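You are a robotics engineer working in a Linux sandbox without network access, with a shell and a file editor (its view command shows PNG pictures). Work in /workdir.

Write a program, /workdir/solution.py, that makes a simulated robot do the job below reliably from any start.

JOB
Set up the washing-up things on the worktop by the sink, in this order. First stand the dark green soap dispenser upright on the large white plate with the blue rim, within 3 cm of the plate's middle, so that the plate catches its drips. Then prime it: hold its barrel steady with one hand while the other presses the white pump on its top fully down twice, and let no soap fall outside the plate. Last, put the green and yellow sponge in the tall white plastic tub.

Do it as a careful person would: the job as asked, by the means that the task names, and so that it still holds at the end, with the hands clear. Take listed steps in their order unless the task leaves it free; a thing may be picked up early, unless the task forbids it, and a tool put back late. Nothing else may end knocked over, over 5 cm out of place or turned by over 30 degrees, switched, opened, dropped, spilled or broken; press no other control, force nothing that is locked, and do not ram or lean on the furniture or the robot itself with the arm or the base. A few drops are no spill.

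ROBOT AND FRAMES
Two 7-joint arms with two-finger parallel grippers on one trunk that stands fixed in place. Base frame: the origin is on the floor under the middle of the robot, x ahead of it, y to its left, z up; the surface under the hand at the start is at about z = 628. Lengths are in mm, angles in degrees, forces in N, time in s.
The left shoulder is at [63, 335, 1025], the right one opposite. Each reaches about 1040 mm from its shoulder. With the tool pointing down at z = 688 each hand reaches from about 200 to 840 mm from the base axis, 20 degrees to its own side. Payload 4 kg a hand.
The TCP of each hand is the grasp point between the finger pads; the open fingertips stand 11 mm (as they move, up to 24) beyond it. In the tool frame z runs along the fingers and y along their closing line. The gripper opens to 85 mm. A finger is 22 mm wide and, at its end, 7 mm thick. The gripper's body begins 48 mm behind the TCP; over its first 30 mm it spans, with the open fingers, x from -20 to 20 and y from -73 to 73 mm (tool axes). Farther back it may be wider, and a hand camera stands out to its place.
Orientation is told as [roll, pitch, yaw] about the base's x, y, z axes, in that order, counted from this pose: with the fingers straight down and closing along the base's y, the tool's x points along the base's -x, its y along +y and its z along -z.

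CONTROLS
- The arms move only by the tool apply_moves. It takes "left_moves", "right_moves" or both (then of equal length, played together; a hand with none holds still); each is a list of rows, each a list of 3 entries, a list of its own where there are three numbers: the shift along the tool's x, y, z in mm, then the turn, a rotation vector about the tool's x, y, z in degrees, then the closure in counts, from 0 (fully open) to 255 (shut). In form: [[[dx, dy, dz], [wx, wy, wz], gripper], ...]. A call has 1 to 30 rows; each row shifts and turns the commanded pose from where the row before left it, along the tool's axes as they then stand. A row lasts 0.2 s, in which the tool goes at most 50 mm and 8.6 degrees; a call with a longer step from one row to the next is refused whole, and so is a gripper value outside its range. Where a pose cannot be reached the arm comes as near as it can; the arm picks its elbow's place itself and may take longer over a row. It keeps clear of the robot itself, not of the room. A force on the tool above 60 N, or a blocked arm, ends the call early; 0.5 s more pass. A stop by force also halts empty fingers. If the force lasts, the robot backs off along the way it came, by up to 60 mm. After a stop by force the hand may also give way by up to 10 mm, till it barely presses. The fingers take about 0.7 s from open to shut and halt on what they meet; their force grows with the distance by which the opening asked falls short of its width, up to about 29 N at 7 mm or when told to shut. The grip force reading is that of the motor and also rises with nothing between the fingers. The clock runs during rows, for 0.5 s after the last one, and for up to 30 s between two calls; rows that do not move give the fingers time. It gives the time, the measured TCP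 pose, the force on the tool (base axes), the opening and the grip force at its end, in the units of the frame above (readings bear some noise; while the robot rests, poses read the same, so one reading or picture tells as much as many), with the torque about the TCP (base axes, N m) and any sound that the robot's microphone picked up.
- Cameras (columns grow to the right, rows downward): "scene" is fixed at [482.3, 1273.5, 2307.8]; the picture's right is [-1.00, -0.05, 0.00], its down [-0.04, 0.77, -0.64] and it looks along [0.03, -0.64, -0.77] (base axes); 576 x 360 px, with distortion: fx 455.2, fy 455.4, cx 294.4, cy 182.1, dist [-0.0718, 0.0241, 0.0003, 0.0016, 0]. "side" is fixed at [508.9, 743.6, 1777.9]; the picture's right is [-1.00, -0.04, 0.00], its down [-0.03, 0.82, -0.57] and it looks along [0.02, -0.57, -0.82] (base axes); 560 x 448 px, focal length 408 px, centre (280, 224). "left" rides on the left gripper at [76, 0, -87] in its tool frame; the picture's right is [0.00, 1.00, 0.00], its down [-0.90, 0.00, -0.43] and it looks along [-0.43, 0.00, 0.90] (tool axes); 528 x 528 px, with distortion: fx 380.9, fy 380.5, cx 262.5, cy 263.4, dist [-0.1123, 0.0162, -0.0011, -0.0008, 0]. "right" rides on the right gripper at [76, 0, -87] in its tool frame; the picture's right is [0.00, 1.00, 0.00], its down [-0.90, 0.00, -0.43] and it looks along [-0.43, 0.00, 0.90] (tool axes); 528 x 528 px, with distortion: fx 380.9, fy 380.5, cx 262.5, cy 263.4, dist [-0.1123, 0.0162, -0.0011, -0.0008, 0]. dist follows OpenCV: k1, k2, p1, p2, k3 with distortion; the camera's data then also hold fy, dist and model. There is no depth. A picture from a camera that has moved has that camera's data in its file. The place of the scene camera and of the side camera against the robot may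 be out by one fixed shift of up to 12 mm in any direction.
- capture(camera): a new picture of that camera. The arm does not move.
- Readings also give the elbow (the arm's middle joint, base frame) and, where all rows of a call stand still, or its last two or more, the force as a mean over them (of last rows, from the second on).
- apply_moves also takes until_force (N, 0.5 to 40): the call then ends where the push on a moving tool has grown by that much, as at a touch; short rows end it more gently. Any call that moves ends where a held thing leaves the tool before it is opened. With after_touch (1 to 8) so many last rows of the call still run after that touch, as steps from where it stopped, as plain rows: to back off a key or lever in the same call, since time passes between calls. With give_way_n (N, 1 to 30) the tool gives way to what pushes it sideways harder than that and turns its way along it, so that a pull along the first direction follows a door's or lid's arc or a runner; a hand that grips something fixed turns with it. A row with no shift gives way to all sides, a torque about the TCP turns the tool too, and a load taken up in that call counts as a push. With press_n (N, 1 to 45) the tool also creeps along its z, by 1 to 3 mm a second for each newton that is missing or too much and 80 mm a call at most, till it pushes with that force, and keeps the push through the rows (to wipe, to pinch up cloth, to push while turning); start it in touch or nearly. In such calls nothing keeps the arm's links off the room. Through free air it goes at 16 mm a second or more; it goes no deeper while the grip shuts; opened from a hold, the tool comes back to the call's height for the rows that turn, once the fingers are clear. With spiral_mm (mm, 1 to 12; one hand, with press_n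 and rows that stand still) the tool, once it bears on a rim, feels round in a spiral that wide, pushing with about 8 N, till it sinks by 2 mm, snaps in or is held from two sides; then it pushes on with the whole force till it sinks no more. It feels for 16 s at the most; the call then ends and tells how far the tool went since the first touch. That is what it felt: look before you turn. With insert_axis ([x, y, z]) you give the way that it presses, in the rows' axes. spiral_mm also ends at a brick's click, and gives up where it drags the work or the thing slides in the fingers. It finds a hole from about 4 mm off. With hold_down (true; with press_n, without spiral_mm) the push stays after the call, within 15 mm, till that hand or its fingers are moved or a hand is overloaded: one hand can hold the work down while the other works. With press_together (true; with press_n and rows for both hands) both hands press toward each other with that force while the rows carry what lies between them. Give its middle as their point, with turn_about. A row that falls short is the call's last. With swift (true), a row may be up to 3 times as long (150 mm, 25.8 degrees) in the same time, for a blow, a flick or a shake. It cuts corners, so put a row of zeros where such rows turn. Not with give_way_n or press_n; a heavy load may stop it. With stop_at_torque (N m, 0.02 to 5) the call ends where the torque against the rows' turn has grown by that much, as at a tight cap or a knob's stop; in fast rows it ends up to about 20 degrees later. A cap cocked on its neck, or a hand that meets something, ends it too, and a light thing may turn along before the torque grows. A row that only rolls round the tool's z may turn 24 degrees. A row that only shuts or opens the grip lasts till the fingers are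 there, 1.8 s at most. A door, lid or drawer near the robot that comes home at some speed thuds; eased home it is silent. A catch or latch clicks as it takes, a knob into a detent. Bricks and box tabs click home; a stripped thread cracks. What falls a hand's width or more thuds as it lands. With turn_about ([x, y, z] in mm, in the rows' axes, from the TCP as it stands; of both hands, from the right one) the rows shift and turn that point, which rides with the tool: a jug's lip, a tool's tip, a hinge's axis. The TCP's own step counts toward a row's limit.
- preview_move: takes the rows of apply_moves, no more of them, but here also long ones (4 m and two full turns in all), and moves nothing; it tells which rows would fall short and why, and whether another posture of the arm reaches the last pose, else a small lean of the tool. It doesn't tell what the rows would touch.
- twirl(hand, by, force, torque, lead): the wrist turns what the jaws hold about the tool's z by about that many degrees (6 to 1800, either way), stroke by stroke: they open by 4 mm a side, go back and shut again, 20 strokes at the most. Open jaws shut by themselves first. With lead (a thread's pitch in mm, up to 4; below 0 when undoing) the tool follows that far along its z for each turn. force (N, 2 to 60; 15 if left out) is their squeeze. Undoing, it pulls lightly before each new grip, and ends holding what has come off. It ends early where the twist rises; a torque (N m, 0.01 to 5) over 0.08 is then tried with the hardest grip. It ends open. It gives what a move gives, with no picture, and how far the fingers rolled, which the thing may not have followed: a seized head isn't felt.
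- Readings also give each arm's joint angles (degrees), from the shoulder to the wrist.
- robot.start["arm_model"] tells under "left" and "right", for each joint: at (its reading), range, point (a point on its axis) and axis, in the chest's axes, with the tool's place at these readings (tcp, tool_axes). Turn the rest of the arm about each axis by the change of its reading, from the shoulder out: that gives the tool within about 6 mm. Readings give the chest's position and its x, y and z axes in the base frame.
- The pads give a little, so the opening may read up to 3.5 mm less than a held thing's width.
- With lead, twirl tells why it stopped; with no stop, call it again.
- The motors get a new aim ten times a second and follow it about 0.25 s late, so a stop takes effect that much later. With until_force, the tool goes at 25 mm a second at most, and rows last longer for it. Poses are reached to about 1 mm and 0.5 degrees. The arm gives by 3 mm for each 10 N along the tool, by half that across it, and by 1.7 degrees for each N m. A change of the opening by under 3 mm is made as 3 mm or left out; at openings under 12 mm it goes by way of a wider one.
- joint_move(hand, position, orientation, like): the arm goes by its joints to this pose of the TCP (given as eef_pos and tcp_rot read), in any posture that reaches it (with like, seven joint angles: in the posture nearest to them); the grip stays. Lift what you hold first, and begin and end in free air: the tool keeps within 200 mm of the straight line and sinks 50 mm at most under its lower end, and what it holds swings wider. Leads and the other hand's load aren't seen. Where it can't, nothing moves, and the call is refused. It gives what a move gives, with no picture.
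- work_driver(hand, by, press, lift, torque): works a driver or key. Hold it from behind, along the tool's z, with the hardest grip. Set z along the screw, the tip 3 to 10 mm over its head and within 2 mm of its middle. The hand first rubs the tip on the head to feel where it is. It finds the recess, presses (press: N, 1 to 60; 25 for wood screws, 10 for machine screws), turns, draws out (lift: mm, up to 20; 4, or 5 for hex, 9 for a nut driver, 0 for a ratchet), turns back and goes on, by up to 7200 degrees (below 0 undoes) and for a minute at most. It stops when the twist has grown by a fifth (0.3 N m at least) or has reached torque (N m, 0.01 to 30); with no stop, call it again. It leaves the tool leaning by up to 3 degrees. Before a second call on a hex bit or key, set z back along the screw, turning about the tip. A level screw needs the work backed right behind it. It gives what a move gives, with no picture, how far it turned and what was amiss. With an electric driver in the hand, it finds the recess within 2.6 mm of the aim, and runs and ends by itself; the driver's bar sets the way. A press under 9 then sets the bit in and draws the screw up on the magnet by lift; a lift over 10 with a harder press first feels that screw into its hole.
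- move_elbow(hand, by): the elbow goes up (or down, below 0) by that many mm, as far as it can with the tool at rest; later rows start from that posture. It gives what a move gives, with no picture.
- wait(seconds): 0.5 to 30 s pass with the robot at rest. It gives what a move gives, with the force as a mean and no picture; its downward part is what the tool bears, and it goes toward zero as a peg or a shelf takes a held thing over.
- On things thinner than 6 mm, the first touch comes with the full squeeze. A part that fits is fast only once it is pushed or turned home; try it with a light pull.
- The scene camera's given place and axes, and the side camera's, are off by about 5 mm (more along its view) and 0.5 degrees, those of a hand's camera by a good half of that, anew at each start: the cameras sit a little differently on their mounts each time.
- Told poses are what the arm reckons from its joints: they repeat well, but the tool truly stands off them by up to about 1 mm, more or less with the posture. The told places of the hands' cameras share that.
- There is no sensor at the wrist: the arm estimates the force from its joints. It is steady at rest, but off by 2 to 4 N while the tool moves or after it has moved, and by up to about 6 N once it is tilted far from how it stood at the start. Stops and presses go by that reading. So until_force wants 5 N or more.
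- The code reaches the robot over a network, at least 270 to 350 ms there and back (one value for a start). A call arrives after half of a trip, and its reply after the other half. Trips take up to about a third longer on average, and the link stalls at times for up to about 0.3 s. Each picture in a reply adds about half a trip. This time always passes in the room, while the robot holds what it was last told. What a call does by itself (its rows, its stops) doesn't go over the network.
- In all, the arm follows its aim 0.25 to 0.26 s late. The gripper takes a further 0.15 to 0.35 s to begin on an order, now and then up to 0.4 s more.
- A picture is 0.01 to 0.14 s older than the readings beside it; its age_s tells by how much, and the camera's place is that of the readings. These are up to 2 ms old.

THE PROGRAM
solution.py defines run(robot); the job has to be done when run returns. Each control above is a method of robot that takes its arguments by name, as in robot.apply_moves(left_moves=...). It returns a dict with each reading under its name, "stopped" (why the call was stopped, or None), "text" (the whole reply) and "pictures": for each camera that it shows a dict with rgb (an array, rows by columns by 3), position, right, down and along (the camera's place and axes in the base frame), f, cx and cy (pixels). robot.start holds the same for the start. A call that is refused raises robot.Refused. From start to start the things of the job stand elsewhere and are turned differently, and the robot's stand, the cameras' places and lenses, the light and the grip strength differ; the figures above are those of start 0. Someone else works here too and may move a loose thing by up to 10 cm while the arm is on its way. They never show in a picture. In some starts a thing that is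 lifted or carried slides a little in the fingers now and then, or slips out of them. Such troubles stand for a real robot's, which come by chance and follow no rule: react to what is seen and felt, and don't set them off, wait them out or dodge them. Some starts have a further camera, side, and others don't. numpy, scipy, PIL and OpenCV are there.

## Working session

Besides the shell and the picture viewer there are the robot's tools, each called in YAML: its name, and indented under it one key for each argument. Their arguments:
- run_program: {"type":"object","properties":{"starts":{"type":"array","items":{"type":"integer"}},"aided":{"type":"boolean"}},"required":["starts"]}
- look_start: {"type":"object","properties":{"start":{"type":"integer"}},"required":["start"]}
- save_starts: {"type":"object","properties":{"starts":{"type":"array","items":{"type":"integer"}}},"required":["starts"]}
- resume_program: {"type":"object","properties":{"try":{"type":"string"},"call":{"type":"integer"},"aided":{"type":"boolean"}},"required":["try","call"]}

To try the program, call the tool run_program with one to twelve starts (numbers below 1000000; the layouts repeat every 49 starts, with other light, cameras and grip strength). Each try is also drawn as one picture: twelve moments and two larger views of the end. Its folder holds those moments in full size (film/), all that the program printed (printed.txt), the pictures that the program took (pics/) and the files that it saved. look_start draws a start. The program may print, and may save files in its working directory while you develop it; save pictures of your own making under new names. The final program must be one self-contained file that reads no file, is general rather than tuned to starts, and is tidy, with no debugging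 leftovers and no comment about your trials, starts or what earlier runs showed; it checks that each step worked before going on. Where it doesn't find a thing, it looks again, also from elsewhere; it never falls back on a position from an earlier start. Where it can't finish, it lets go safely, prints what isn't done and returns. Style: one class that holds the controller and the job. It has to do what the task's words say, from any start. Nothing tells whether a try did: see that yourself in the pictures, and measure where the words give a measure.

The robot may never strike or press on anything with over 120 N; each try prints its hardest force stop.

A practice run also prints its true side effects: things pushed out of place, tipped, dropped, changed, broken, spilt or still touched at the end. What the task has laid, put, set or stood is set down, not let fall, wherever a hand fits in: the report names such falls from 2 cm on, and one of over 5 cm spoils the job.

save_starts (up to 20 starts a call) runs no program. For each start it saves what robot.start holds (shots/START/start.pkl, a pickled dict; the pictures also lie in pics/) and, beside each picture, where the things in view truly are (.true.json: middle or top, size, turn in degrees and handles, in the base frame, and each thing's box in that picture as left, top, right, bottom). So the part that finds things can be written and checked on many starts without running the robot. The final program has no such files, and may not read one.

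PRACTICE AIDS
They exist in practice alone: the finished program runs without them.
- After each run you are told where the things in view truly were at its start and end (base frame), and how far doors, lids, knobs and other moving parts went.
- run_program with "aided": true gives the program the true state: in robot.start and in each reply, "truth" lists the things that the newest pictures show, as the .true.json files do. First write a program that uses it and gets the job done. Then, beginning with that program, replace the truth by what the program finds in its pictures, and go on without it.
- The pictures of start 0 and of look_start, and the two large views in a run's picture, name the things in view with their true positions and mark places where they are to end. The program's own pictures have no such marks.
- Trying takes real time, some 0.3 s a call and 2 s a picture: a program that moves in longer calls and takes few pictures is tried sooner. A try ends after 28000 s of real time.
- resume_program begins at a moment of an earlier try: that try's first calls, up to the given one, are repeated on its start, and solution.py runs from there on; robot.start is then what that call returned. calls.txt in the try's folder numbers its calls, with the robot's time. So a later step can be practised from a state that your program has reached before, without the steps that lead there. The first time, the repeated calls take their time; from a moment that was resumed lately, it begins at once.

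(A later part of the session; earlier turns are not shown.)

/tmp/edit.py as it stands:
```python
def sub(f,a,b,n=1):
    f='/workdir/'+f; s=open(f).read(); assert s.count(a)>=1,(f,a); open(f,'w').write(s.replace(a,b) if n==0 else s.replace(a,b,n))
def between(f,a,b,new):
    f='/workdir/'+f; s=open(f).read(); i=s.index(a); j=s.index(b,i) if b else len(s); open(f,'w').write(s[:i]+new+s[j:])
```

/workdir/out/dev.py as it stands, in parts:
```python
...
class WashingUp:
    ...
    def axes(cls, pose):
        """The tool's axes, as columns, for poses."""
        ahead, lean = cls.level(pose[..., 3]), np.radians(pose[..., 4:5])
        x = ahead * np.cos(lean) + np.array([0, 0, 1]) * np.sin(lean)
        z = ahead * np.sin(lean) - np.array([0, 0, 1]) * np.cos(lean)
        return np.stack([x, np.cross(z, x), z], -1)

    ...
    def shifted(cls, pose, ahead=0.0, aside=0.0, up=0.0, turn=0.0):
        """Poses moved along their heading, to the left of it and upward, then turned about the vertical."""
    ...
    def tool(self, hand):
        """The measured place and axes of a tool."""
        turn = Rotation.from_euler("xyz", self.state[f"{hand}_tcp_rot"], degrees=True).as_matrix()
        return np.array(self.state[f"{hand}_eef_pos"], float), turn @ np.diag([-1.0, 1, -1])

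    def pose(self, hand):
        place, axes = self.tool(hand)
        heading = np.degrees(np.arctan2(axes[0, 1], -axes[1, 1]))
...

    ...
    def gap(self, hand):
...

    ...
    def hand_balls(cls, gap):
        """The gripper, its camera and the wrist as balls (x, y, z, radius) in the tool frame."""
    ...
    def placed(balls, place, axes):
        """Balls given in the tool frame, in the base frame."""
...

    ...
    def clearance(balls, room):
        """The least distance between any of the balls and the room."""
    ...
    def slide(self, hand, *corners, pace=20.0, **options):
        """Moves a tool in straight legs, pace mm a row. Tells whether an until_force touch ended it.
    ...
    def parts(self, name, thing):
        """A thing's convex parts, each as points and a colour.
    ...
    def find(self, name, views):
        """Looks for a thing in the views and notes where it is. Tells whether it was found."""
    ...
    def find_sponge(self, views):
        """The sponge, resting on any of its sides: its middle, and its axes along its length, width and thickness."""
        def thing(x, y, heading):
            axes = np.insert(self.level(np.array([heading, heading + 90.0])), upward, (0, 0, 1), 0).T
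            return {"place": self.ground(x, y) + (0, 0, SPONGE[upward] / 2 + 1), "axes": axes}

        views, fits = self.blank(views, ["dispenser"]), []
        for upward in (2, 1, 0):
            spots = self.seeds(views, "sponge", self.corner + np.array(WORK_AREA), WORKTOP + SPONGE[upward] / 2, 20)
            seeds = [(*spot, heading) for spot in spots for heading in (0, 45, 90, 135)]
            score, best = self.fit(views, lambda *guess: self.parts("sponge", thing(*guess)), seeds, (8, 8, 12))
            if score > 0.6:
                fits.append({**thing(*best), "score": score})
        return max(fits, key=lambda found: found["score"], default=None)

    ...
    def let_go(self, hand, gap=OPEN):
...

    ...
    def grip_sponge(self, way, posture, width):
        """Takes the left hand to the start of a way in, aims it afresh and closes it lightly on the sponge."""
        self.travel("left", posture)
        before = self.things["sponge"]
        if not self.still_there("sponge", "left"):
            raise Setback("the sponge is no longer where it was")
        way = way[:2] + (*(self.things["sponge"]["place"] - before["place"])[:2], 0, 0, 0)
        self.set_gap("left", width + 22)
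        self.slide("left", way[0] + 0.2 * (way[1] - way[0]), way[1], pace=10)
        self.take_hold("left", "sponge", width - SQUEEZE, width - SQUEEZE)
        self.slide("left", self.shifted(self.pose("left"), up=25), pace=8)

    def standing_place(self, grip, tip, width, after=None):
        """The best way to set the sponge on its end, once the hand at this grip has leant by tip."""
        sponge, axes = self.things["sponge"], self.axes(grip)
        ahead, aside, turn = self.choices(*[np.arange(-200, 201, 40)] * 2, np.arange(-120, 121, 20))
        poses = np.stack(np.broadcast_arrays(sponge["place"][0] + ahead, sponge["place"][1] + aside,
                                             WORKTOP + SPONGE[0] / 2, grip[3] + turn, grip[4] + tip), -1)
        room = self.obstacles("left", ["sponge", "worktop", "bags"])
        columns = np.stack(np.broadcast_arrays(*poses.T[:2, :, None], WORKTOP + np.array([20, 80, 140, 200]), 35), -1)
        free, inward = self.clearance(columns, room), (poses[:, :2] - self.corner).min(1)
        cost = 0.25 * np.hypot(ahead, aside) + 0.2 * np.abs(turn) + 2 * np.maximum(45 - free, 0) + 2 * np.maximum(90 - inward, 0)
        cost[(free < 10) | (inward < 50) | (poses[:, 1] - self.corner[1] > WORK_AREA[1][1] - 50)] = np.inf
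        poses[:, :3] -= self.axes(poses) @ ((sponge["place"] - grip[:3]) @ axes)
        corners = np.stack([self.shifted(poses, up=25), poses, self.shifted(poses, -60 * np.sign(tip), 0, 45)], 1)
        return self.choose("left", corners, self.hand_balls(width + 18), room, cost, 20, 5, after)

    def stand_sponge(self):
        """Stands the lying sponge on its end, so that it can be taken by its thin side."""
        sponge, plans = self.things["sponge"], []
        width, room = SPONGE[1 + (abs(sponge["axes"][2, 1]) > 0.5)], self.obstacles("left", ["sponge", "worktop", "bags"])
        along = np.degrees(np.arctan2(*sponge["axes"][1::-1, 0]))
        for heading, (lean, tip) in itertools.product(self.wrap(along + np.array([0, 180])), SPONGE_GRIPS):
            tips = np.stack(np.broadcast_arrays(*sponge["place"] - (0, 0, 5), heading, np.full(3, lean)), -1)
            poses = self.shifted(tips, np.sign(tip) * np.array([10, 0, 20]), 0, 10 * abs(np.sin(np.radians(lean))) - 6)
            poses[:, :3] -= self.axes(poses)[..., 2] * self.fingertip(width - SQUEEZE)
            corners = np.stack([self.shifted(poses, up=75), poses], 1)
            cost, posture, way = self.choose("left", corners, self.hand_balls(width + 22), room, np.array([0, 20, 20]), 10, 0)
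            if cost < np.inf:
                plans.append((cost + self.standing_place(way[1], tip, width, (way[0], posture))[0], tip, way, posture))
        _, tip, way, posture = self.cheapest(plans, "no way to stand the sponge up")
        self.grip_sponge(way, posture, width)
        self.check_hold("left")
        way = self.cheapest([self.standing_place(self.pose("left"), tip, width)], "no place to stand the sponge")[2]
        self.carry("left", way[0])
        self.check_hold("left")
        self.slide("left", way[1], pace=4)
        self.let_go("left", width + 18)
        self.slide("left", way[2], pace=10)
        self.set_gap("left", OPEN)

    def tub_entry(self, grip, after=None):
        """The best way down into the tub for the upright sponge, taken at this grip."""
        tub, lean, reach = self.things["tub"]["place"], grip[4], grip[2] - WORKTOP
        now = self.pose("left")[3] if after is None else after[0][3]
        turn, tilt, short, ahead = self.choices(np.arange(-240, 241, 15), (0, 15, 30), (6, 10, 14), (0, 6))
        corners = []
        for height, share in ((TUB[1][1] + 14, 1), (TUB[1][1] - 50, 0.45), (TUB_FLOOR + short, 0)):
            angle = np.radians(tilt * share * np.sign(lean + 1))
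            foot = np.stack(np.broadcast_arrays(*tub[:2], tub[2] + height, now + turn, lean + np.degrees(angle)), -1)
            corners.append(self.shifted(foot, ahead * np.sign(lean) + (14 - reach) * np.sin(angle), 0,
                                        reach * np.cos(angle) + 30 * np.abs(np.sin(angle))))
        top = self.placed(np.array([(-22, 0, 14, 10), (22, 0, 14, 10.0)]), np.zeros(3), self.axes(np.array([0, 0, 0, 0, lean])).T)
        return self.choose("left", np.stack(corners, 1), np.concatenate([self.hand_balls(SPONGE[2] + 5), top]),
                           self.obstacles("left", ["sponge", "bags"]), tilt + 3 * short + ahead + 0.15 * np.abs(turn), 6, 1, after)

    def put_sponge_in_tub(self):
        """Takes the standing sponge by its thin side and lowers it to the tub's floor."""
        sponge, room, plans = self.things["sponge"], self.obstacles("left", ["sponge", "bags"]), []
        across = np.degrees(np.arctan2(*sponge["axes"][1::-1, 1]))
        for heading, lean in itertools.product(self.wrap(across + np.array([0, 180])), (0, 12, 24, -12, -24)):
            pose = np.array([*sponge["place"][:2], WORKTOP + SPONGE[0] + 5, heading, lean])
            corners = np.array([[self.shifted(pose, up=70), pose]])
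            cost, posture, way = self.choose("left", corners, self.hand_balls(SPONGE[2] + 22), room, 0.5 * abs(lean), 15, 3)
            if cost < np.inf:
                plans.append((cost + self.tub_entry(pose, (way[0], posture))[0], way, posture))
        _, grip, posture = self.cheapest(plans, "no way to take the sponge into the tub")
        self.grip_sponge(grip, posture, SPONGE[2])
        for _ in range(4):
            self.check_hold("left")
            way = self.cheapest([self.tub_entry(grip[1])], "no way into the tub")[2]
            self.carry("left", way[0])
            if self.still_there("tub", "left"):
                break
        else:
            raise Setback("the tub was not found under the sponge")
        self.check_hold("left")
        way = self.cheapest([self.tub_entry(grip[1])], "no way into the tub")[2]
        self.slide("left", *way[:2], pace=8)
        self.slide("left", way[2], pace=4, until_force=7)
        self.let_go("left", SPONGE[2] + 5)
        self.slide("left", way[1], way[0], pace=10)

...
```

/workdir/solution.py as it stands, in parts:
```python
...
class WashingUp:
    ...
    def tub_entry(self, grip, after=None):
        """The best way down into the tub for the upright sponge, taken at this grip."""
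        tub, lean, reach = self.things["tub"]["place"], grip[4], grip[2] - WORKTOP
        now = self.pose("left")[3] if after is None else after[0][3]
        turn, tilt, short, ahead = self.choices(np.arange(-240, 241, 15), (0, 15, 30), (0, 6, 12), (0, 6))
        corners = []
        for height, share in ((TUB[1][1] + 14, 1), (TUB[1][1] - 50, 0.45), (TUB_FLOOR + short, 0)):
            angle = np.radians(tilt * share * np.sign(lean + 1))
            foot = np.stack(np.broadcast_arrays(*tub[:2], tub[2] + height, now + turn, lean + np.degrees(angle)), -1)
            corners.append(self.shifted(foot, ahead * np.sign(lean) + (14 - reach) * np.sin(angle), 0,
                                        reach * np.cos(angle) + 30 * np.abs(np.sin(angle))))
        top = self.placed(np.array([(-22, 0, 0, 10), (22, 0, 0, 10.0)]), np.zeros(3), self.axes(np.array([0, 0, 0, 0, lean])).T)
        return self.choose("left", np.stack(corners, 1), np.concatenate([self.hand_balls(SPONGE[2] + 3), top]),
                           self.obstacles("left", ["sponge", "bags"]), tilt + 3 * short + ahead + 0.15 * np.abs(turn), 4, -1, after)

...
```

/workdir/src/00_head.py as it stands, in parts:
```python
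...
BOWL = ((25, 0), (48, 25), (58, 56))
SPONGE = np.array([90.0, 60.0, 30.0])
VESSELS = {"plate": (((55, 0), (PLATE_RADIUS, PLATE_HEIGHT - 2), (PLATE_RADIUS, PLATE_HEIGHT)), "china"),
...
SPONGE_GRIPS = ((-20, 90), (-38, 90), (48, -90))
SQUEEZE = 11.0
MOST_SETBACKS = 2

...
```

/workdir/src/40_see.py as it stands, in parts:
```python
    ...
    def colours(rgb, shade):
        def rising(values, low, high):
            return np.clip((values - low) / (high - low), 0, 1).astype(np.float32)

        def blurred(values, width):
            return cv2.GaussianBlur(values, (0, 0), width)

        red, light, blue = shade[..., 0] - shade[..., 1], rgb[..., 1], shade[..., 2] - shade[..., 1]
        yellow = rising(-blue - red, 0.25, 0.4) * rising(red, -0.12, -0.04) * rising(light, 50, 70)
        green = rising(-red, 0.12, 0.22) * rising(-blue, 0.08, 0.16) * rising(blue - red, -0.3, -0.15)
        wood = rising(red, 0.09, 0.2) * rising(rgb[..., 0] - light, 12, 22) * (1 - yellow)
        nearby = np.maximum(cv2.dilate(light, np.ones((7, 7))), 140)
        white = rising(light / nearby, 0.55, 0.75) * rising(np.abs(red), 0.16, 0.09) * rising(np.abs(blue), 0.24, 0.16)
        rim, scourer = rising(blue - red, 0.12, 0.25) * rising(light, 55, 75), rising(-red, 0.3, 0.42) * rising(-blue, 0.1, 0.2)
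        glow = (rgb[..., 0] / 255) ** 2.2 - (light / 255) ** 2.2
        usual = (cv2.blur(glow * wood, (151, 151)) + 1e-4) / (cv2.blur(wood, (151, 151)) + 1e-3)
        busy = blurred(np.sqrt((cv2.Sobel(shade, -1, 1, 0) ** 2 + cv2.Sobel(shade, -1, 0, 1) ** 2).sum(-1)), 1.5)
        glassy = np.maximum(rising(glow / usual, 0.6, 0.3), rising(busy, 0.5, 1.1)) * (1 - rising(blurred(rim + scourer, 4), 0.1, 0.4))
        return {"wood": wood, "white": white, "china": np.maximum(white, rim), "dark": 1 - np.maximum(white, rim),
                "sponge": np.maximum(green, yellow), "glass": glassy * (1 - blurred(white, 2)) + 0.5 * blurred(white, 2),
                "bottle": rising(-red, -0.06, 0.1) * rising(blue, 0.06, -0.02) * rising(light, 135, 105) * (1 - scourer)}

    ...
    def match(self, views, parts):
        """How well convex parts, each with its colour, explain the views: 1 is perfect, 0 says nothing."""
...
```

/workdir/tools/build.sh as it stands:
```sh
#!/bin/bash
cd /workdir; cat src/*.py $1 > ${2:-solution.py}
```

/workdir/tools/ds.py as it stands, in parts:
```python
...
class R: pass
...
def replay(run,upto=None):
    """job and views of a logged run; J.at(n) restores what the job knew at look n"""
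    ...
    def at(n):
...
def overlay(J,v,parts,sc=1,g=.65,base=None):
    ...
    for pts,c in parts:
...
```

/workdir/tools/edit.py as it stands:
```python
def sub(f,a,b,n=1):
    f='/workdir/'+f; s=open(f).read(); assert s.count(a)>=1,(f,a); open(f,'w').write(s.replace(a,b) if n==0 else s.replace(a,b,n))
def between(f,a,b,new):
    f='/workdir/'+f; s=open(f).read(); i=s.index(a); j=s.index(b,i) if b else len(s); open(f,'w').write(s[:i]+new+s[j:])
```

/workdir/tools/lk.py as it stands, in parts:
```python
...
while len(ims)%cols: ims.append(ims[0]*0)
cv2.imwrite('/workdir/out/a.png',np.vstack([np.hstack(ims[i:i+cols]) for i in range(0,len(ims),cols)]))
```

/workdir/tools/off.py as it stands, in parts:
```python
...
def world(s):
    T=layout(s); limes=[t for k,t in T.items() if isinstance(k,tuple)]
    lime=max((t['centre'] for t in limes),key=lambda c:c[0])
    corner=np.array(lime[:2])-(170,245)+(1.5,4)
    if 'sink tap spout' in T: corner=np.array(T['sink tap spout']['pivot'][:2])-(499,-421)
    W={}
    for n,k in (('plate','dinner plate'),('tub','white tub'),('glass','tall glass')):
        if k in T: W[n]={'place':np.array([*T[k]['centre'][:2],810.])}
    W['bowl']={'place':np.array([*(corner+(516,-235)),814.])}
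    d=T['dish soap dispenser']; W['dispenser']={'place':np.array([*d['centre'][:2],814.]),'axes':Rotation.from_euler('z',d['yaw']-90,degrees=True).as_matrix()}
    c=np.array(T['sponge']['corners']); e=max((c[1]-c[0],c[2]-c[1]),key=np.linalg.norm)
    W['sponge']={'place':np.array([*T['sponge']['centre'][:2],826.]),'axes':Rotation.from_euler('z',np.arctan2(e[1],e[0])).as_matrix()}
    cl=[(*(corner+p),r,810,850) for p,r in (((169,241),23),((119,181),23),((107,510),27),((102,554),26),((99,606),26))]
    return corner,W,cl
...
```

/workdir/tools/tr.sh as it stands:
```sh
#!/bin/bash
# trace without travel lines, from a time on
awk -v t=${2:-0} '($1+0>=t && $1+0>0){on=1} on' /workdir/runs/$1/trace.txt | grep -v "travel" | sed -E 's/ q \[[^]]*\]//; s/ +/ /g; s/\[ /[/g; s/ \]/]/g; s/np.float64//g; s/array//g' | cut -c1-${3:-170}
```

```bash
cd /workdir/tools; ./tr.sh 010_start12 118 | grep -v look | head; python - <<'E'
from edit import *
sub('src/40_see.py','rising(-blue - red, 0.25, 0.4) * rising(red, -0.12, -0.04) * rising(light, 50, 70)','rising(-blue - red, 0.3, 0.42) * rising(np.abs(red - 0.07), 0.19, 0.11) * rising(light, 55, 75)')
E
cd ..; tools/build.sh "" out/dev.py; cd tools; python - <<'E'
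from ds import *
for run,ns,hs_ in (('010_start0',(9,10,19,20,22,18),(11,12)),('010_start8',(9,10,15,16),(11,12,17,19)),('010_start12',(9,10,15,16),(11,12,17,19))):
    J,V=replay(run)
    for n in ns:
        J.at(n); f=J.find('sponge',[V[n]]); t=J.things['sponge']; print(run,n,f,t['place'],round(t.get('score',0),2),t['axes'][2])
    for n in hs_:
        J.at(n); print(' hold',round(J.match([V[n]],J.parts('sponge',J.things['sponge'])),2),end='')
    print()
    if run!='010_start0':
        for n in (20,21):
            J.at(n); tub={'010_start8':(760,151,810),'010_start12':(805,174,810)}[run]
            print(J.pose('left'),J.gap('left'),J.clearance(J.placed(J.hand_balls(J.gap('left')),*J.tool('left')),{'tubs':[tub]}))
for lean in (0,12,24):
    for z in (915,920,925):
        print(lean,z,[round(float(J.clearance(J.placed(J.hand_balls(35),np.array([a,0,z]),J.axes(np.array([0,0,0,0,lean]))),{'tubs':[(0,0,810)]})),1) for a in (0,6,10)])
E
```

```text
118.2 put_sponge_in_tub/carry/slide l [789.2 175.7 1040.2 -3. 26.8] F [-0.2, -0.3, -0.4] g 20.3 9.6 
 find tub True [805.7 173.9 810.] 0.79 
 holds True 0.58
122.2 stow_sponge/put_sponge_in_tub/slide l [797.6 172.9 974.6 -3. 19.] F [-0.1, 1.5, 2.5] g 20.3 9.8 
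126.5 stow_sponge/put_sponge_in_tub/slide l [805.8 175. 907.7 -2.9 11.8] F [0.4, 0.3, 3.1] g 20.3 9.4 
132.7 let_go/let_go/set_gap l [805.7 175. 910.7 -3.1 11.9] F [0.3, 1.4, 4.4] g 29.6 0.0 
137.0 stow_sponge/put_sponge_in_tub/slide l [788.2 174.7 1038.6 -2.9 26.9] F [0.3, 0.1, 1.2] g 36.5 0.0 
138.8 run/stow_sponge/set_gap l [788.3 174.9 1038.7 -2.8 26.9] F [0.1, 0.0, 1.2] g 84.8 0.1 
010_start0 9 True [326.3 269.1 826. ] 0.85 [0. 0. 1.]
010_start0 10 True [328.  269.4 826. ] 0.71 [0. 0. 1.]
010_start0 19 True [487.3 154.1 856. ] 0.86 [1. 0. 0.]
010_start0 20 True [487.3 153.8 856. ] 0.87 [1. 0. 0.]
010_start0 22 True [486.2 154.9 856. ] 0.84 [1. 0. 0.]
010_start0 18 True [469.2 144.6 841. ] 0.76 [0. 1. 0.]
 hold 0.63 hold 0.5
010_start8 9 True [533.9 126.  826. ] 0.84 [0. 0. 1.]
010_start8 10 True [535.6 126.8 826. ] 0.61 [0. 0. 1.]
010_start8 15 True [537.3 128.7 856. ] 0.86 [1. 0. 0.]
010_start8 16 True [537.  128.3 856. ] 0.85 [1. 0. 0.]
 hold 0.74 hold 0.66 hold 0.68 hold 0.66
[760.  151.4 907.7 -36.6  12. ] 20.6 1.1334089104325251
[759.9 151.5 908.7 -36.6  12. ] 27.3 -0.201297724705082
010_start12 9 True [564.4 205.5 826. ] 0.85 [0. 0. 1.]
010_start12 10 True [561.1 203.4 826. ] 0.61 [0. 0. 1.]
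010_start12 15 True [563.5 202.5 856. ] 0.86 [1. 0. 0.]
010_start12 16 True [562.4 203.1 856. ] 0.85 [1. 0. 0.]
 hold 0.8 hold 0.73 hold 0.65 hold 0.67
[805.8 175.  907.7  -2.9  11.8] 20.3 0.8679491717582621
[805.7 175.  910.7  -3.1  11.9] 29.6 1.1612230055042687
0 915 [3.6, 2.2, 0.9]
0 920 [4.8, 3.5, 2.3]
0 925 [7.2, 6.2, 5.2]
12 915 [2.3, 3.6, 2.8]
12 920 [3.1, 4.3, 4.2]
12 925 [5.3, 6.3, 6.6]
24 915 [-0.1, 0.8, 1.4]
24 920 [0.9, 2.8, 3.6]
24 925 [2.4, 4.1, 4.9]
```

```bash
cd /workdir/tools; python - <<'E'
from ds import *
ims=[]
for run,n in (('010_start8',10),('010_start0',10),('010_start12',9)):
    J,V=replay(run,n); J.at(n); J.find('sponge',[V[n]]); p=J.parts('sponge',J.things['sponge'])
    ims.append(np.vstack([overlay(J,V[n],p)[200:560,100:500],overlay(J,V[n],p,base='sponge')[200:560,100:500]]))
cv2.imwrite('/workdir/out/a.png',np.hstack(ims))
E
```

```text
(no output)
```

View /workdir/out/a.png

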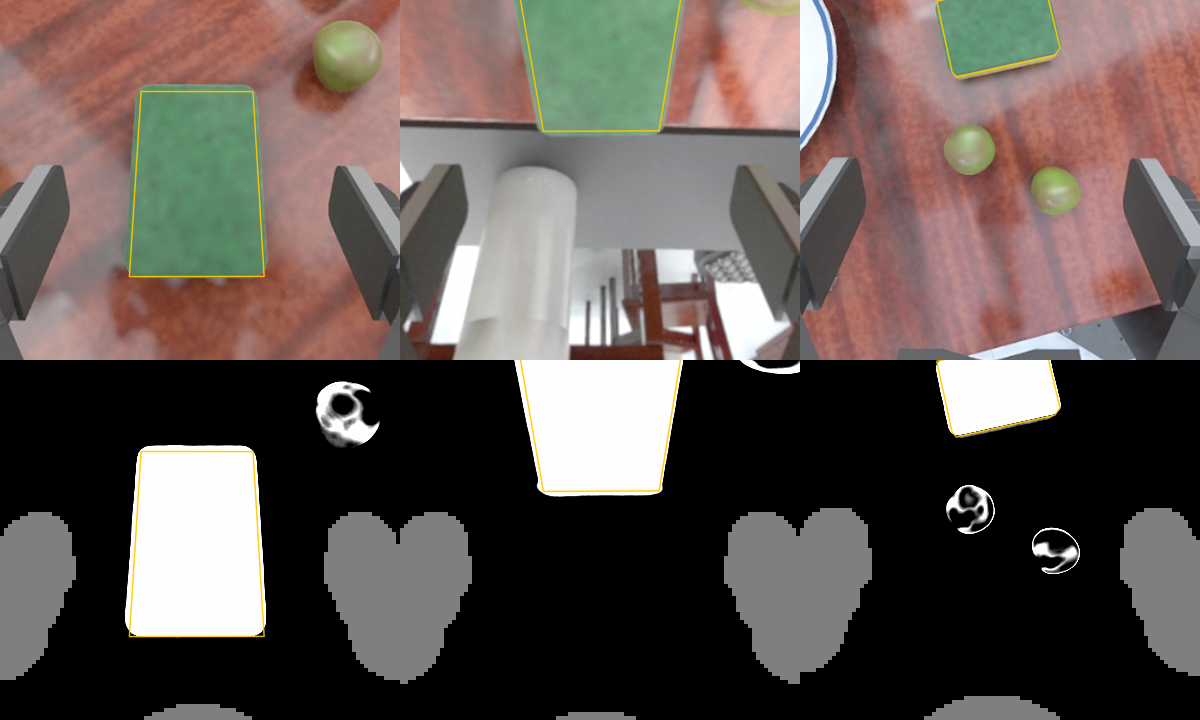

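```bash
cd /workdir/tools; python - <<'E'
from edit import *
sub('src/00_head.py','np.array([90.0, 60.0, 30.0])','np.array([93.0, 62.5, 32.0])')
sub('src/00_head.py','SQUEEZE = 11.0','SQUEEZE = 12.5')
sub('src/45_find.py','SPONGE[upward] / 2 + 1)','SPONGE[upward] / 2)')
sub('src/45_find.py','if score > 0.6:','if score > 0.55:')
f='src/50_job.py'
sub(f,'(0, 12, 24, -12, -24)','(0, 12, 22, 32, -12, -22, -32)')
sub(f,'(0, 15, 30), (6, 10, 14), (0, 6))','(0, 15, 30), (3, 7, 11, 16, 22), (0, 5, 10))')
sub(f,'tilt + 3 * short + ahead + 0.15 * np.abs(turn), 6, 1, after)','tilt + 0.25 * short ** 2 + ahead + 0.15 * np.abs(turn), 4, 1.5, after)')
sub(f,'self.hand_balls(SPONGE[2] + 5), top','self.hand_balls(SPONGE[2] + 3), top')
sub(f,'self.let_go("left", SPONGE[2] + 5)','self.let_go("left", SPONGE[2] + 3)')
sub(f,'width + 22','width + 20',0); sub(f,'SPONGE[2] + 22','SPONGE[2] + 20'); sub(f,'width + 18','width + 16',0)
sub(f,'self.slide("left", way[1], pace=4)','self.slide("left", self.shifted(way[1], up=1), pace=4)')
sub('tools/off.py','''    if 'sink tap spout' in T''','''    for n,r in (('dish brush',(99,606)),('opened fish sauce bottle',(469,706)),('mung bean jar',(459,826)),('bag of chayote',(494,-24)),('rice bowl',(514,-236))):
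        if n in T: corner=np.array(T[n]['centre'][:2])-r
    corner=np.array({31:(300,-95),37:(300,-46),21:(300,-46),1:(251,-96),9:(301,-146),32:(251,-96)}.get(s,corner),float)
    if 'sink tap spout' in T''')
E
cd ..; tools/build.sh "" out/dev.py; export OMP_NUM_THREADS=1; (python tools/off.py $(seq 0 2 48) > out/off1.txt 2>&1 &); python tools/off.py $(seq 1 2 48) > out/off2.txt 2>&1; sleep 15; sort -n out/off1.txt out/off2.txt | awk '{s=""; for(i=1;i<=NF;i++) s=s" "$i; print s}' | sed -E 's/ [0-9]+ [0-9]+s / /' | sed -E 's/d\[.*P\[/P[/' 
```

```text
 0 ok P[0 0] >[55 70]o0 s[3 -38] >[63 52]z3,d17 s[-27 12] >[-27 12]z10,d403
 1 ok P[0 0] >[75 70]o0 s[-67 -38] >[-87 52]z3,d78 s[3 0] >[3 0]z10,d350
 2 ok P[0 0] >[75 70]o0 s[90 -20] >[90 70]z2,d175 s[-0 0] >[-0 0]z10,d370
 3 ok P[0 0] >[95 70]o0 s[-80 -38] >[-100 52]z2,d108 s[-10 12] >[-10 12]z10,d441
 4 ok P[0 0] >[70 70]o0 s[35 -38] >[75 52]z2,d31 s[-15 0] >[-15 0]z10,d390
 5 ok P[0 0] >[90 70]o0 s[69 -20] >[-51 70]z2,d15 s[-141 -12] >[-156 -12]z10,d430
 6 ok P[0 0] >[50 70]o0 s[-1 -38] >[79 52]z2,d27 s[-11 12] >[-11 12]z10,d448
 7 ok P[0 0] >[50 70]o0 s[-77 -20] >[-117 70]z2,d115 s[153 -22] >[138 -22]z10,d463
 8 ok P[0 0] >[55 70]o0 s[-127 48] >[-127 -42]z2,d36 s[-37 12] >[-37 12]z10,d231
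 9 ok P[0 0] >[35 70]o0 s[9 -38] >[69 52]z2,d55 s[159 -22] >[129 -22]z10,d450
 10 ok P[0 0] >[40 70]o0 s[-77 -20] >[-97 70]z2,d69 s[-7 22] >[-7 22]z10,d445
 11 ok P[0 0] >[45 70]o0 s[-113 -38] >[-113 52]z2,d62 s[-23 0] >[-23 0]z10,d294
 12 ok P[0 0] >[55 70]o0 s[-93 -20] >[-73 70]z2,d29 s[17 22] >[2 22]z10,d255
 13 ok P[0 0] >[50 70]o0 s[5 -38] >[85 52]z2,d27 s[-5 12] >[-5 12]z10,d412
 14 ok P[0 0] >[45 70]o0 s[-138 48] >[-118 -42]z3,d62 s[-28 0] >[-28 0]z10,d353
 15 ok P[-0 10] >[40 70]o6 s[3 -20] >[-97 70]z2,d98 s[-7 -22] >[143 -22]z10,d459
 16 ok P[0 0] >[50 70]o0 s[23 -38] >[63 52]z3,d25 s[-27 0] >[-27 0]z10,d375
 17 ok P[-0 10] >[15 70]o0 s[98 48] >[78 -42]z3,d53 s[-12 12] >[-12 12]z10,d432
 18 ok P[0 0] >[15 70]o0 s[93 -20] >[93 70]z2,d128 s[3 12] >[-12 12]z10,d426
 19 ok P[0 10] >[70 70]o0 s[-52 -20] >[-112 70]z2,d78 s[-22 12] >[-22 12]z10,d413
 20 ok P[0 0] >[50 70]o0 s[97 48] >[117 -42]z3,d31 s[27 12] >[12 12]z11,d286
 21 ok P[0 20] >[45 70]o0 s[84 48] >[84 -42]z2,d36 s[-6 22] >[-6 22]z10,d381
 22 ok P[0 0] >[50 70]o0 s[-90 -20] >[-90 70]z2,d11 s[0 22] >[-0 22]z10,d406
 23 ok P[0 0] >[60 70]o0 s[-63 -20] >[-123 70]z2,d185 s[-33 22] >[-33 22]z10,d432
 24 ok P[0 10] >[45 70]o0 s[-57 -38] >[-77 52]z2,d34 s[13 22] >[-17 22]z10,d415
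 25 ok P[0 0] >[65 70]o0 s[93 48] >[73 -42]z3,d55 s[-17 -12] >[118 -12]z10,d444
 26 ok P[0 0] >[55 70]o0 s[-93 48] >[-93 -42]z3,d109 s[-3 0] >[-3 0]z10,d332
 27 ok P[0 0] >[45 70]o0 s[-51 -20] >[-71 70]z3,d29 s[19 22] >[-11 22]z10,d248
 28 ok P[0 0] >[65 70]o0 s[-85 -20] >[-105 70]z2,d99 s[-15 0] >[-15 0]z10,d377
 29 ok P[0 0] >[50 70]o0 s[119 -20] >[39 70]z3,d43 s[-51 12] >[-36 12]z10,d211
 30 ok P[0 0] >[5 70]o0 s[-106 -38] >[-106 52]z2,d60 s[-16 12] >[-16 12]z10,d427
 31 ok P[0 0] >[60 70]o0 s[-117 -20] >[-117 70]z2,d107 s[-27 -32] >[123 -32]z18,d513BAG23
 32 ok P[0 0] >[-30 70]o0 s[159 48] >[79 -42]z3,d29 s[-11 12] >[-11 12]z10,d468
 33 ok P[0 0] >[60 70]o0 s[110 48] >[90 -42]z3,d35 s[-0 0] >[-0 0]z10,d399
 34 ok P[0 0] >[55 70]o0 s[16 -20] >[76 70]z2,d60 s[-14 0] >[-14 0]z10,d370
 35 ok P[0 0] >[35 70]o0 s[106 -20] >[66 70]z2,d27 s[-24 22] >[-24 22]z10,d409
 36 ok P[0 0] >[45 70]o0 s[-79 -20] >[-119 70]z2,d80 s[-29 22] >[-29 22]z10,d438
 37 ok P[0 0] >[60 80]o12 s[91 48] >[71 -42]z2,d35 s[161 -32] >[131 -32]z14,d366BAG19
 38 ok P[0 0] >[40 70]o0 s[23 -20] >[83 70]z2,d29 s[-7 0] >[-7 0]z10,d384
 39 ok P[0 0] >[60 70]o0 s[-12 -20] >[-72 70]z2,d25 s[18 12] >[18 12]z10,d255
 40 ok P[0 0] >[50 70]o0 s[-10 -38] >[-90 52]z2,d23 s[0 0] >[0 0]z10,d342
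 41 ok P[0 0] >[50 70]o0 s[-85 -38] >[-105 52]z2,d53 s[-15 12] >[-15 12]z10,d454
 42 ok P[0 0] >[55 70]o0 s[35 -20] >[75 70]z2,d25 s[-15 12] >[-15 12]z10,d403
 43 ok P[0 20] >[45 70]o0 s[8 -20] >[-112 70]z2,d50 s[-22 12] >[-22 12]z10,d419
 44 ok P[0 0] >[115 70]o0 s[-84 -38] >[-104 52]z3,d53 s[-14 0] >[-14 0]z10,d395
 45 ok P[0 0] >[50 70]o0 s[-117 -38] >[-117 52]z2,d146 s[-27 22] >[-27 22]z10,d450
 46 ok P[0 0] >[45 70]o0 s[-78 -20] >[-98 70]z2,d107 s[-8 -32] >[112 -32]z14,d464BAG17
 47 ok P[0 0] >[55 70]o0 s[153 -20] >[-127 70]z2,d156 s[-37 0] >[-37 0]z10,d485
 48 ok P[0 0] >[70 70]o0 s[29 -20] >[-51 70]z2,d69 s[39 0] >[39 0]z10,d181
```

```bash
cd /workdir; sed -i 's/^MOST_SETBACKS = 2/MOST_SETBACKS = 3/' src/00_head.py; tools/build.sh tools/dbg.py
```

```text
(no output)
```

run_program:
  starts: [135,144,107,119,147,113]

```text
start 135: the program ran to its end; ended at 168 s after 68 calls; force stops 0; side effects: plate was pushed out of place; picture: runs/011_start135/film.png
truly, at the start (base frame, mm): dish soap dispenser middle [815.0, -160.0, 875.0], turned -90.0 degrees; dinner plate middle [598.0, 563.0, 824.0], turned 90.0 degrees; soap pump middle [806.0, -160.0, 965.0], slid to -0.0 (shut 0.0, open 14.0); sponge middle [586.0, 295.0, 826.0]; white tub middle [802.0, 12.0, 875.0], turned 105.0 degrees; muddy lime middle [420.0, 192.0, 828.0], turned -90.0 degrees; muddy lime middle [470.0, 252.0, 829.0], turned -90.0 degrees; sink tap spout middle [742.0, -512.0, 1154.0], turned to 0.0 degrees (shut 0.0, open 60.0)
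truly, at the end (base frame, mm): dish soap dispenser middle [838.0, -111.0, 875.0], turned -71.0 degrees; dinner plate middle [588.0, 510.0, 824.0], turned 102.0 degrees; soap pump middle [829.0, -114.0, 965.0], slid to -0.0 (shut 0.0, open 14.0); sponge middle [617.0, -6.0, 844.0]; white tub middle [802.0, 12.0, 875.0], turned 105.0 degrees; rice bowl middle [815.0, -282.0, 842.0], turned -90.0 degrees; bag of chayote middle [795.0, -70.0, 1234.0], turned -90.0 degrees; noodle bowl middle [660.0, -193.0, 668.0], turned -90.0 degrees; bag of lemons middle [794.0, -248.0, 1236.0], turned -90.0 degrees; tall glass middle [700.0, 161.0, 868.0], turned -90.0 degrees; opened fish sauce bottle cap middle [770.0, 660.0, 1004.0], turned -90.0 degrees; dish brush middle [400.0, 560.0, 830.0], turned -85.0 degrees; opened fish sauce bottle middle [770.0, 660.0, 910.0], turned -90.0 degrees; rice bowl middle [490.0, -172.0, 656.0], turned -90.0 degrees; mung bean jar lid middle [760.0, 780.0, 915.0], turned -90.0 degrees; small plate middle [510.0, -330.0, 639.0], turned -90.0 degrees
truly, parts that move: soap pump slides from 0 (shut) to 14 (open) mm: -0 at the start, -0 to -0 on the way, -0 at the end; sink tap spout turns from 0 (shut) to 60 (open) degrees: 0 at the start, 0 to 0 on the way, 0 at the end; sink tap lever turns from 0 (shut) to 40 (open) degrees: -0 at the start, -0 to -0 on the way, -0 at the end; top window-side drawer slides from 0 (shut) to 360 (open) mm: -0 at the start, -0 to -0 on the way, -0 at the end; tomato ketchup bottle flip lid turns from 0 (shut) to 150 (open) degrees: -0 at the start, -0 to -0 on the way, -0 at the end
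Setback: the dispenser is no longer where it was.
Setback: the right hand did not get through (stopped in row 21 (right hand): the arm was blocked; the commanded pose is now the measured one).
Setback: the right hand did not get through (stopped in row 21 (right hand): the arm was blocked; the commanded pose is now the measured one).
Not finished: the dispenser is not on the plate; the dispenser is not primed; the sponge is not in the tub

start 144: the program ran to its end; ended at 454 s after 202 calls; force stops 0; side effects: none; picture: runs/011_start144/film.png
truly, at the start (base frame, mm): dish soap dispenser middle [772.0, -501.0, 875.0], turned 145.0 degrees; dinner plate middle [587.0, 191.0, 824.0], turned 126.0 degrees; soap pump middle [777.0, -494.0, 965.0], slid to -0.0 (shut 0.0, open 14.0); sponge middle [296.0, 83.0, 826.0]; white tub middle [714.0, -91.0, 875.0], turned 2.0 degrees; bag of chayote middle [745.0, -170.0, 1234.0], turned -90.0 degrees; tall glass middle [602.0, -81.0, 868.0], turned -90.0 degrees; muddy lime middle [372.0, 10.0, 829.0], turned -90.0 degrees; muddy lime middle [322.0, -50.0, 828.0], turned -90.0 degrees; bag of lemons middle [744.0, -348.0, 1236.0], turned -90.0 degrees
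truly, at the end (base frame, mm): dish soap dispenser middle [585.0, 190.0, 879.0], turned -176.0 degrees; dinner plate middle [587.0, 191.0, 824.0], turned 126.0 degrees; soap pump middle [585.0, 199.0, 969.0], slid to -0.0 (shut 0.0, open 14.0); sponge middle [374.0, 127.0, 857.0]; white tub middle [714.0, -91.0, 875.0], turned 2.0 degrees; muddy lime middle [372.0, 10.0, 829.0], turned -90.0 degrees; muddy lime middle [322.0, -50.0, 828.0], turned -90.0 degrees; tall glass middle [602.0, -81.0, 868.0], turned -90.0 degrees; dish brush middle [350.0, 460.0, 830.0], turned -85.0 degrees; top window-side drawer middle [435.0, 212.0, 608.0], slid to -0.0 (shut 0.0, open 360.0); bag of lemons middle [744.0, -348.0, 1236.0], turned -90.0 degrees
truly, parts that move: soap pump slides from 0 (shut) to 14 (open) mm: -0 at the start, -0 to 14 on the way, -0 at the end; sink tap spout turns from 0 (shut) to 60 (open) degrees: 0 at the start, 0 to 0 on the way, 0 at the end; sink tap lever turns from 0 (shut) to 40 (open) degrees: -0 at the start, -0 to -0 on the way, -0 at the end; top window-side drawer slides from 0 (shut) to 360 (open) mm: -0 at the start, -0 to -0 on the way, -0 at the end
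Setback: the tub was not found under the sponge.
Setback: the tub was not found under the sponge.
Setback: the tub was not found under the sponge.
Not finished: the sponge is not in the tub

start 107: the program ran to its end; ended at 258 s after 115 calls; force stops 0; side effects: none; picture: runs/011_start107/film.png
truly, at the start (base frame, mm): dish soap dispenser middle [810.0, -211.0, 875.0], turned 69.0 degrees; dinner plate middle [685.0, 349.0, 824.0], turned -125.0 degrees; soap pump middle [819.0, -215.0, 965.0], slid to -0.0 (shut 0.0, open 14.0); sponge middle [339.0, 244.0, 826.0]; white tub middle [742.0, -62.0, 875.0], turned -16.0 degrees; muddy lime middle [420.0, 124.0, 828.0], turned -90.0 degrees; muddy lime middle [470.0, 184.0, 829.0], turned -90.0 degrees; sink tap spout middle [742.0, -612.0, 1154.0], turned to 0.0 degrees (shut 0.0, open 60.0)
truly, at the end (base frame, mm): dish soap dispenser middle [686.0, 351.0, 879.0], turned 89.0 degrees; dinner plate middle [685.0, 349.0, 824.0], turned -125.0 degrees; soap pump middle [695.0, 350.0, 969.0], slid to -0.0 (shut 0.0, open 14.0); sponge middle [744.0, -65.0, 861.0]; white tub middle [742.0, -62.0, 875.0], turned -16.0 degrees; opened fish sauce bottle cap middle [770.0, 560.0, 1004.0], turned -90.0 degrees; opened fish sauce bottle middle [770.0, 560.0, 910.0], turned -90.0 degrees; tall glass middle [700.0, 93.0, 868.0], turned -90.0 degrees; muddy lime middle [470.0, 184.0, 829.0], turned -90.0 degrees; dish brush middle [400.0, 460.0, 830.0], turned -85.0 degrees; mung bean jar lid middle [760.0, 680.0, 915.0], turned -90.0 degrees; muddy lime middle [420.0, 124.0, 828.0], turned -90.0 degrees
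truly, parts that move: soap pump slides from 0 (shut) to 14 (open) mm: -0 at the start, -0 to 14 on the way, -0 at the end; sink tap spout turns from 0 (shut) to 60 (open) degrees: 0 at the start, 0 to 0 on the way, 0 at the end; sink tap lever turns from 0 (shut) to 40 (open) degrees: -0 at the start, -0 to -0 on the way, -0 at the end; top window-side drawer slides from 0 (shut) to 360 (open) mm: -0 at the start, -0 to -0 on the way, -0 at the end
Done.

start 119: the program ran to its end; ended at 192 s after 77 calls; force stops 0; side effects: plate was pushed out of place; picture: runs/011_start119/film.png
truly, at the start (base frame, mm): dish soap dispenser middle [832.0, -96.0, 875.0], turned 151.0 degrees; dinner plate middle [755.0, 411.0, 824.0], turned 160.0 degrees; soap pump middle [837.0, -88.0, 965.0], slid to -0.0 (shut 0.0, open 14.0); sponge middle [486.0, 372.0, 826.0]; white tub middle [805.0, 181.0, 875.0], turned -90.0 degrees; sink tap spout middle [742.0, -512.0, 1154.0], turned to 0.0 degrees (shut 0.0, open 60.0); muddy lime middle [420.0, 201.0, 828.0], turned -90.0 degrees; muddy lime middle [470.0, 261.0, 829.0], turned -90.0 degrees
truly, at the end (base frame, mm): dish soap dispenser middle [838.0, -95.0, 875.0], turned 145.0 degrees; dinner plate middle [720.0, 368.0, 824.0], turned 160.0 degrees; soap pump middle [844.0, -87.0, 965.0], slid to -0.0 (shut 0.0, open 14.0); sponge middle [486.0, 372.0, 826.0]; white tub middle [805.0, 181.0, 875.0], turned -90.0 degrees; rice bowl middle [815.0, -282.0, 842.0], turned -90.0 degrees; bag of chayote middle [817.0, -70.0, 1234.0], turned -90.0 degrees; noodle bowl middle [660.0, -193.0, 668.0], turned -90.0 degrees; bag of lemons middle [794.0, -248.0, 1236.0], turned -90.0 degrees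; tall glass middle [700.0, 170.0, 868.0], turned -90.0 degrees; opened fish sauce bottle cap middle [770.0, 660.0, 1004.0], turned -90.0 degrees; opened fish sauce bottle middle [770.0, 660.0, 910.0], turned -90.0 degrees; rice bowl middle [490.0, -172.0, 656.0], turned -90.0 degrees; muddy lime middle [470.0, 261.0, 829.0], turned -90.0 degrees; small plate middle [510.0, -330.0, 639.0], turned -90.0 degrees; mung bean jar lid middle [760.0, 780.0, 915.0], turned -90.0 degrees
truly, parts that move: soap pump slides from 0 (shut) to 14 (open) mm: -0 at the start, -0 to -0 on the way, -0 at the end; sink tap spout turns from 0 (shut) to 60 (open) degrees: 0 at the start, 0 to 0 on the way, 0 at the end; sink tap lever turns from 0 (shut) to 40 (open) degrees: -0 at the start, -0 to -0 on the way, -0 at the end
Setback: the right hand did not get through (stopped in row 21 (right hand): the arm was blocked; the commanded pose is now the measured one).
Setback: the right hand did not get through (it fell short).
Setback: the right hand did not get through (stopped in row 19 (right hand): the arm was blocked; the commanded pose is now the measured one).
Not finished: the dispenser is not on the plate; the dispenser is not primed; the sponge is not in the tub

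start 147: the program ran to its end; ended at 291 s after 129 calls; force stops 0; side effects: none; picture: runs/011_start147/film.png
truly, at the start (base frame, mm): dish soap dispenser middle [783.0, -135.0, 875.0], turned -92.0 degrees; dinner plate middle [553.0, 429.0, 824.0], turned 166.0 degrees; soap pump middle [774.0, -135.0, 965.0], slid to -0.0 (shut 0.0, open 14.0); sponge middle [327.0, 269.0, 826.0]; white tub middle [755.0, 179.0, 875.0], turned -90.0 degrees; muddy lime middle [370.0, 199.0, 828.0], turned -90.0 degrees; bag of chayote middle [745.0, -120.0, 1234.0], turned -90.0 degrees; muddy lime middle [420.0, 259.0, 829.0], turned -90.0 degrees; bag of lemons middle [744.0, -298.0, 1236.0], turned -90.0 degrees
truly, at the end (base frame, mm): dish soap dispenser middle [556.0, 427.0, 879.0], turned 151.0 degrees; dinner plate middle [553.0, 429.0, 824.0], turned 166.0 degrees; soap pump middle [561.0, 435.0, 969.0], slid to -0.0 (shut 0.0, open 14.0); sponge middle [767.0, 179.0, 861.0]; white tub middle [755.0, 179.0, 875.0], turned -90.0 degrees; opened fish sauce bottle cap middle [720.0, 610.0, 1004.0], turned -90.0 degrees; dish brush middle [350.0, 510.0, 830.0], turned -85.0 degrees; muddy lime middle [420.0, 259.0, 829.0], turned -90.0 degrees; opened fish sauce bottle middle [720.0, 610.0, 910.0], turned -90.0 degrees; tall glass middle [650.0, 168.0, 868.0], turned -90.0 degrees; muddy lime middle [370.0, 199.0, 828.0], turned -90.0 degrees; bag of lemons middle [744.0, -298.0, 1236.0], turned -89.0 degrees; mung bean jar lid middle [710.0, 730.0, 915.0], turned -90.0 degrees; bag of chayote middle [746.0, -120.0, 1234.0], turned -90.0 degrees
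truly, parts that move: soap pump slides from 0 (shut) to 14 (open) mm: -0 at the start, -0 to 14 on the way, -0 at the end; sink tap spout turns from 0 (shut) to 60 (open) degrees: 0 at the start, 0 to 0 on the way, 0 at the end; sink tap lever turns from 0 (shut) to 40 (open) degrees: -0 at the start, -0 to -0 on the way, -0 at the end; top window-side drawer slides from 0 (shut) to 360 (open) mm: -0 at the start, -0 to -0 on the way, -0 at the end; tomato ketchup bottle flip lid turns from 0 (shut) to 150 (open) degrees: -0 at the start, -0 to -0 on the way, -0 at the end
Done.

start 113: the program ran to its end; ended at 310 s after 135 calls; force stops 0; side effects: none; picture: runs/011_start113/film.png
truly, at the start (base frame, mm): dish soap dispenser middle [781.0, -231.0, 875.0], turned -28.0 degrees; dinner plate middle [717.0, 268.0, 824.0], turned 113.0 degrees; soap pump middle [777.0, -239.0, 965.0], slid to -0.0 (shut 0.0, open 14.0); sponge middle [307.0, 80.0, 826.0]; white tub middle [755.0, -28.0, 875.0], turned -90.0 degrees; muddy lime middle [420.0, 52.0, 829.0], turned -90.0 degrees; muddy lime middle [370.0, -8.0, 828.0], turned -90.0 degrees; bag of chayote middle [745.0, -170.0, 1234.0], turned -90.0 degrees; tall glass middle [650.0, -39.0, 868.0], turned -90.0 degrees
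truly, at the end (base frame, mm): dish soap dispenser middle [719.0, 273.0, 879.0], turned 113.0 degrees; dinner plate middle [717.0, 268.0, 824.0], turned 113.0 degrees; soap pump middle [728.0, 277.0, 969.0], slid to -0.0 (shut 0.0, open 14.0); sponge middle [763.0, -31.0, 861.0]; white tub middle [755.0, -27.0, 875.0], turned -89.0 degrees; opened fish sauce bottle cap middle [720.0, 560.0, 1004.0], turned -90.0 degrees; opened fish sauce bottle middle [720.0, 560.0, 910.0], turned -90.0 degrees; bag of lemons middle [744.0, -348.0, 1236.0], turned -90.0 degrees; tall glass middle [650.0, -39.0, 868.0], turned -90.0 degrees; bag of chayote middle [745.0, -170.0, 1234.0], turned -90.0 degrees
truly, parts that move: soap pump slides from 0 (shut) to 14 (open) mm: -0 at the start, -0 to 14 on the way, -0 at the end; sink tap spout turns from 0 (shut) to 60 (open) degrees: 0 at the start, 0 to 0 on the way, 0 at the end; sink tap lever turns from 0 (shut) to 40 (open) degrees: -0 at the start, -0 to -0 on the way, -0 at the end; top window-side drawer slides from 0 (shut) to 360 (open) mm: -0 at the start, -0 to -0 on the way, -0 at the end
Done.
```

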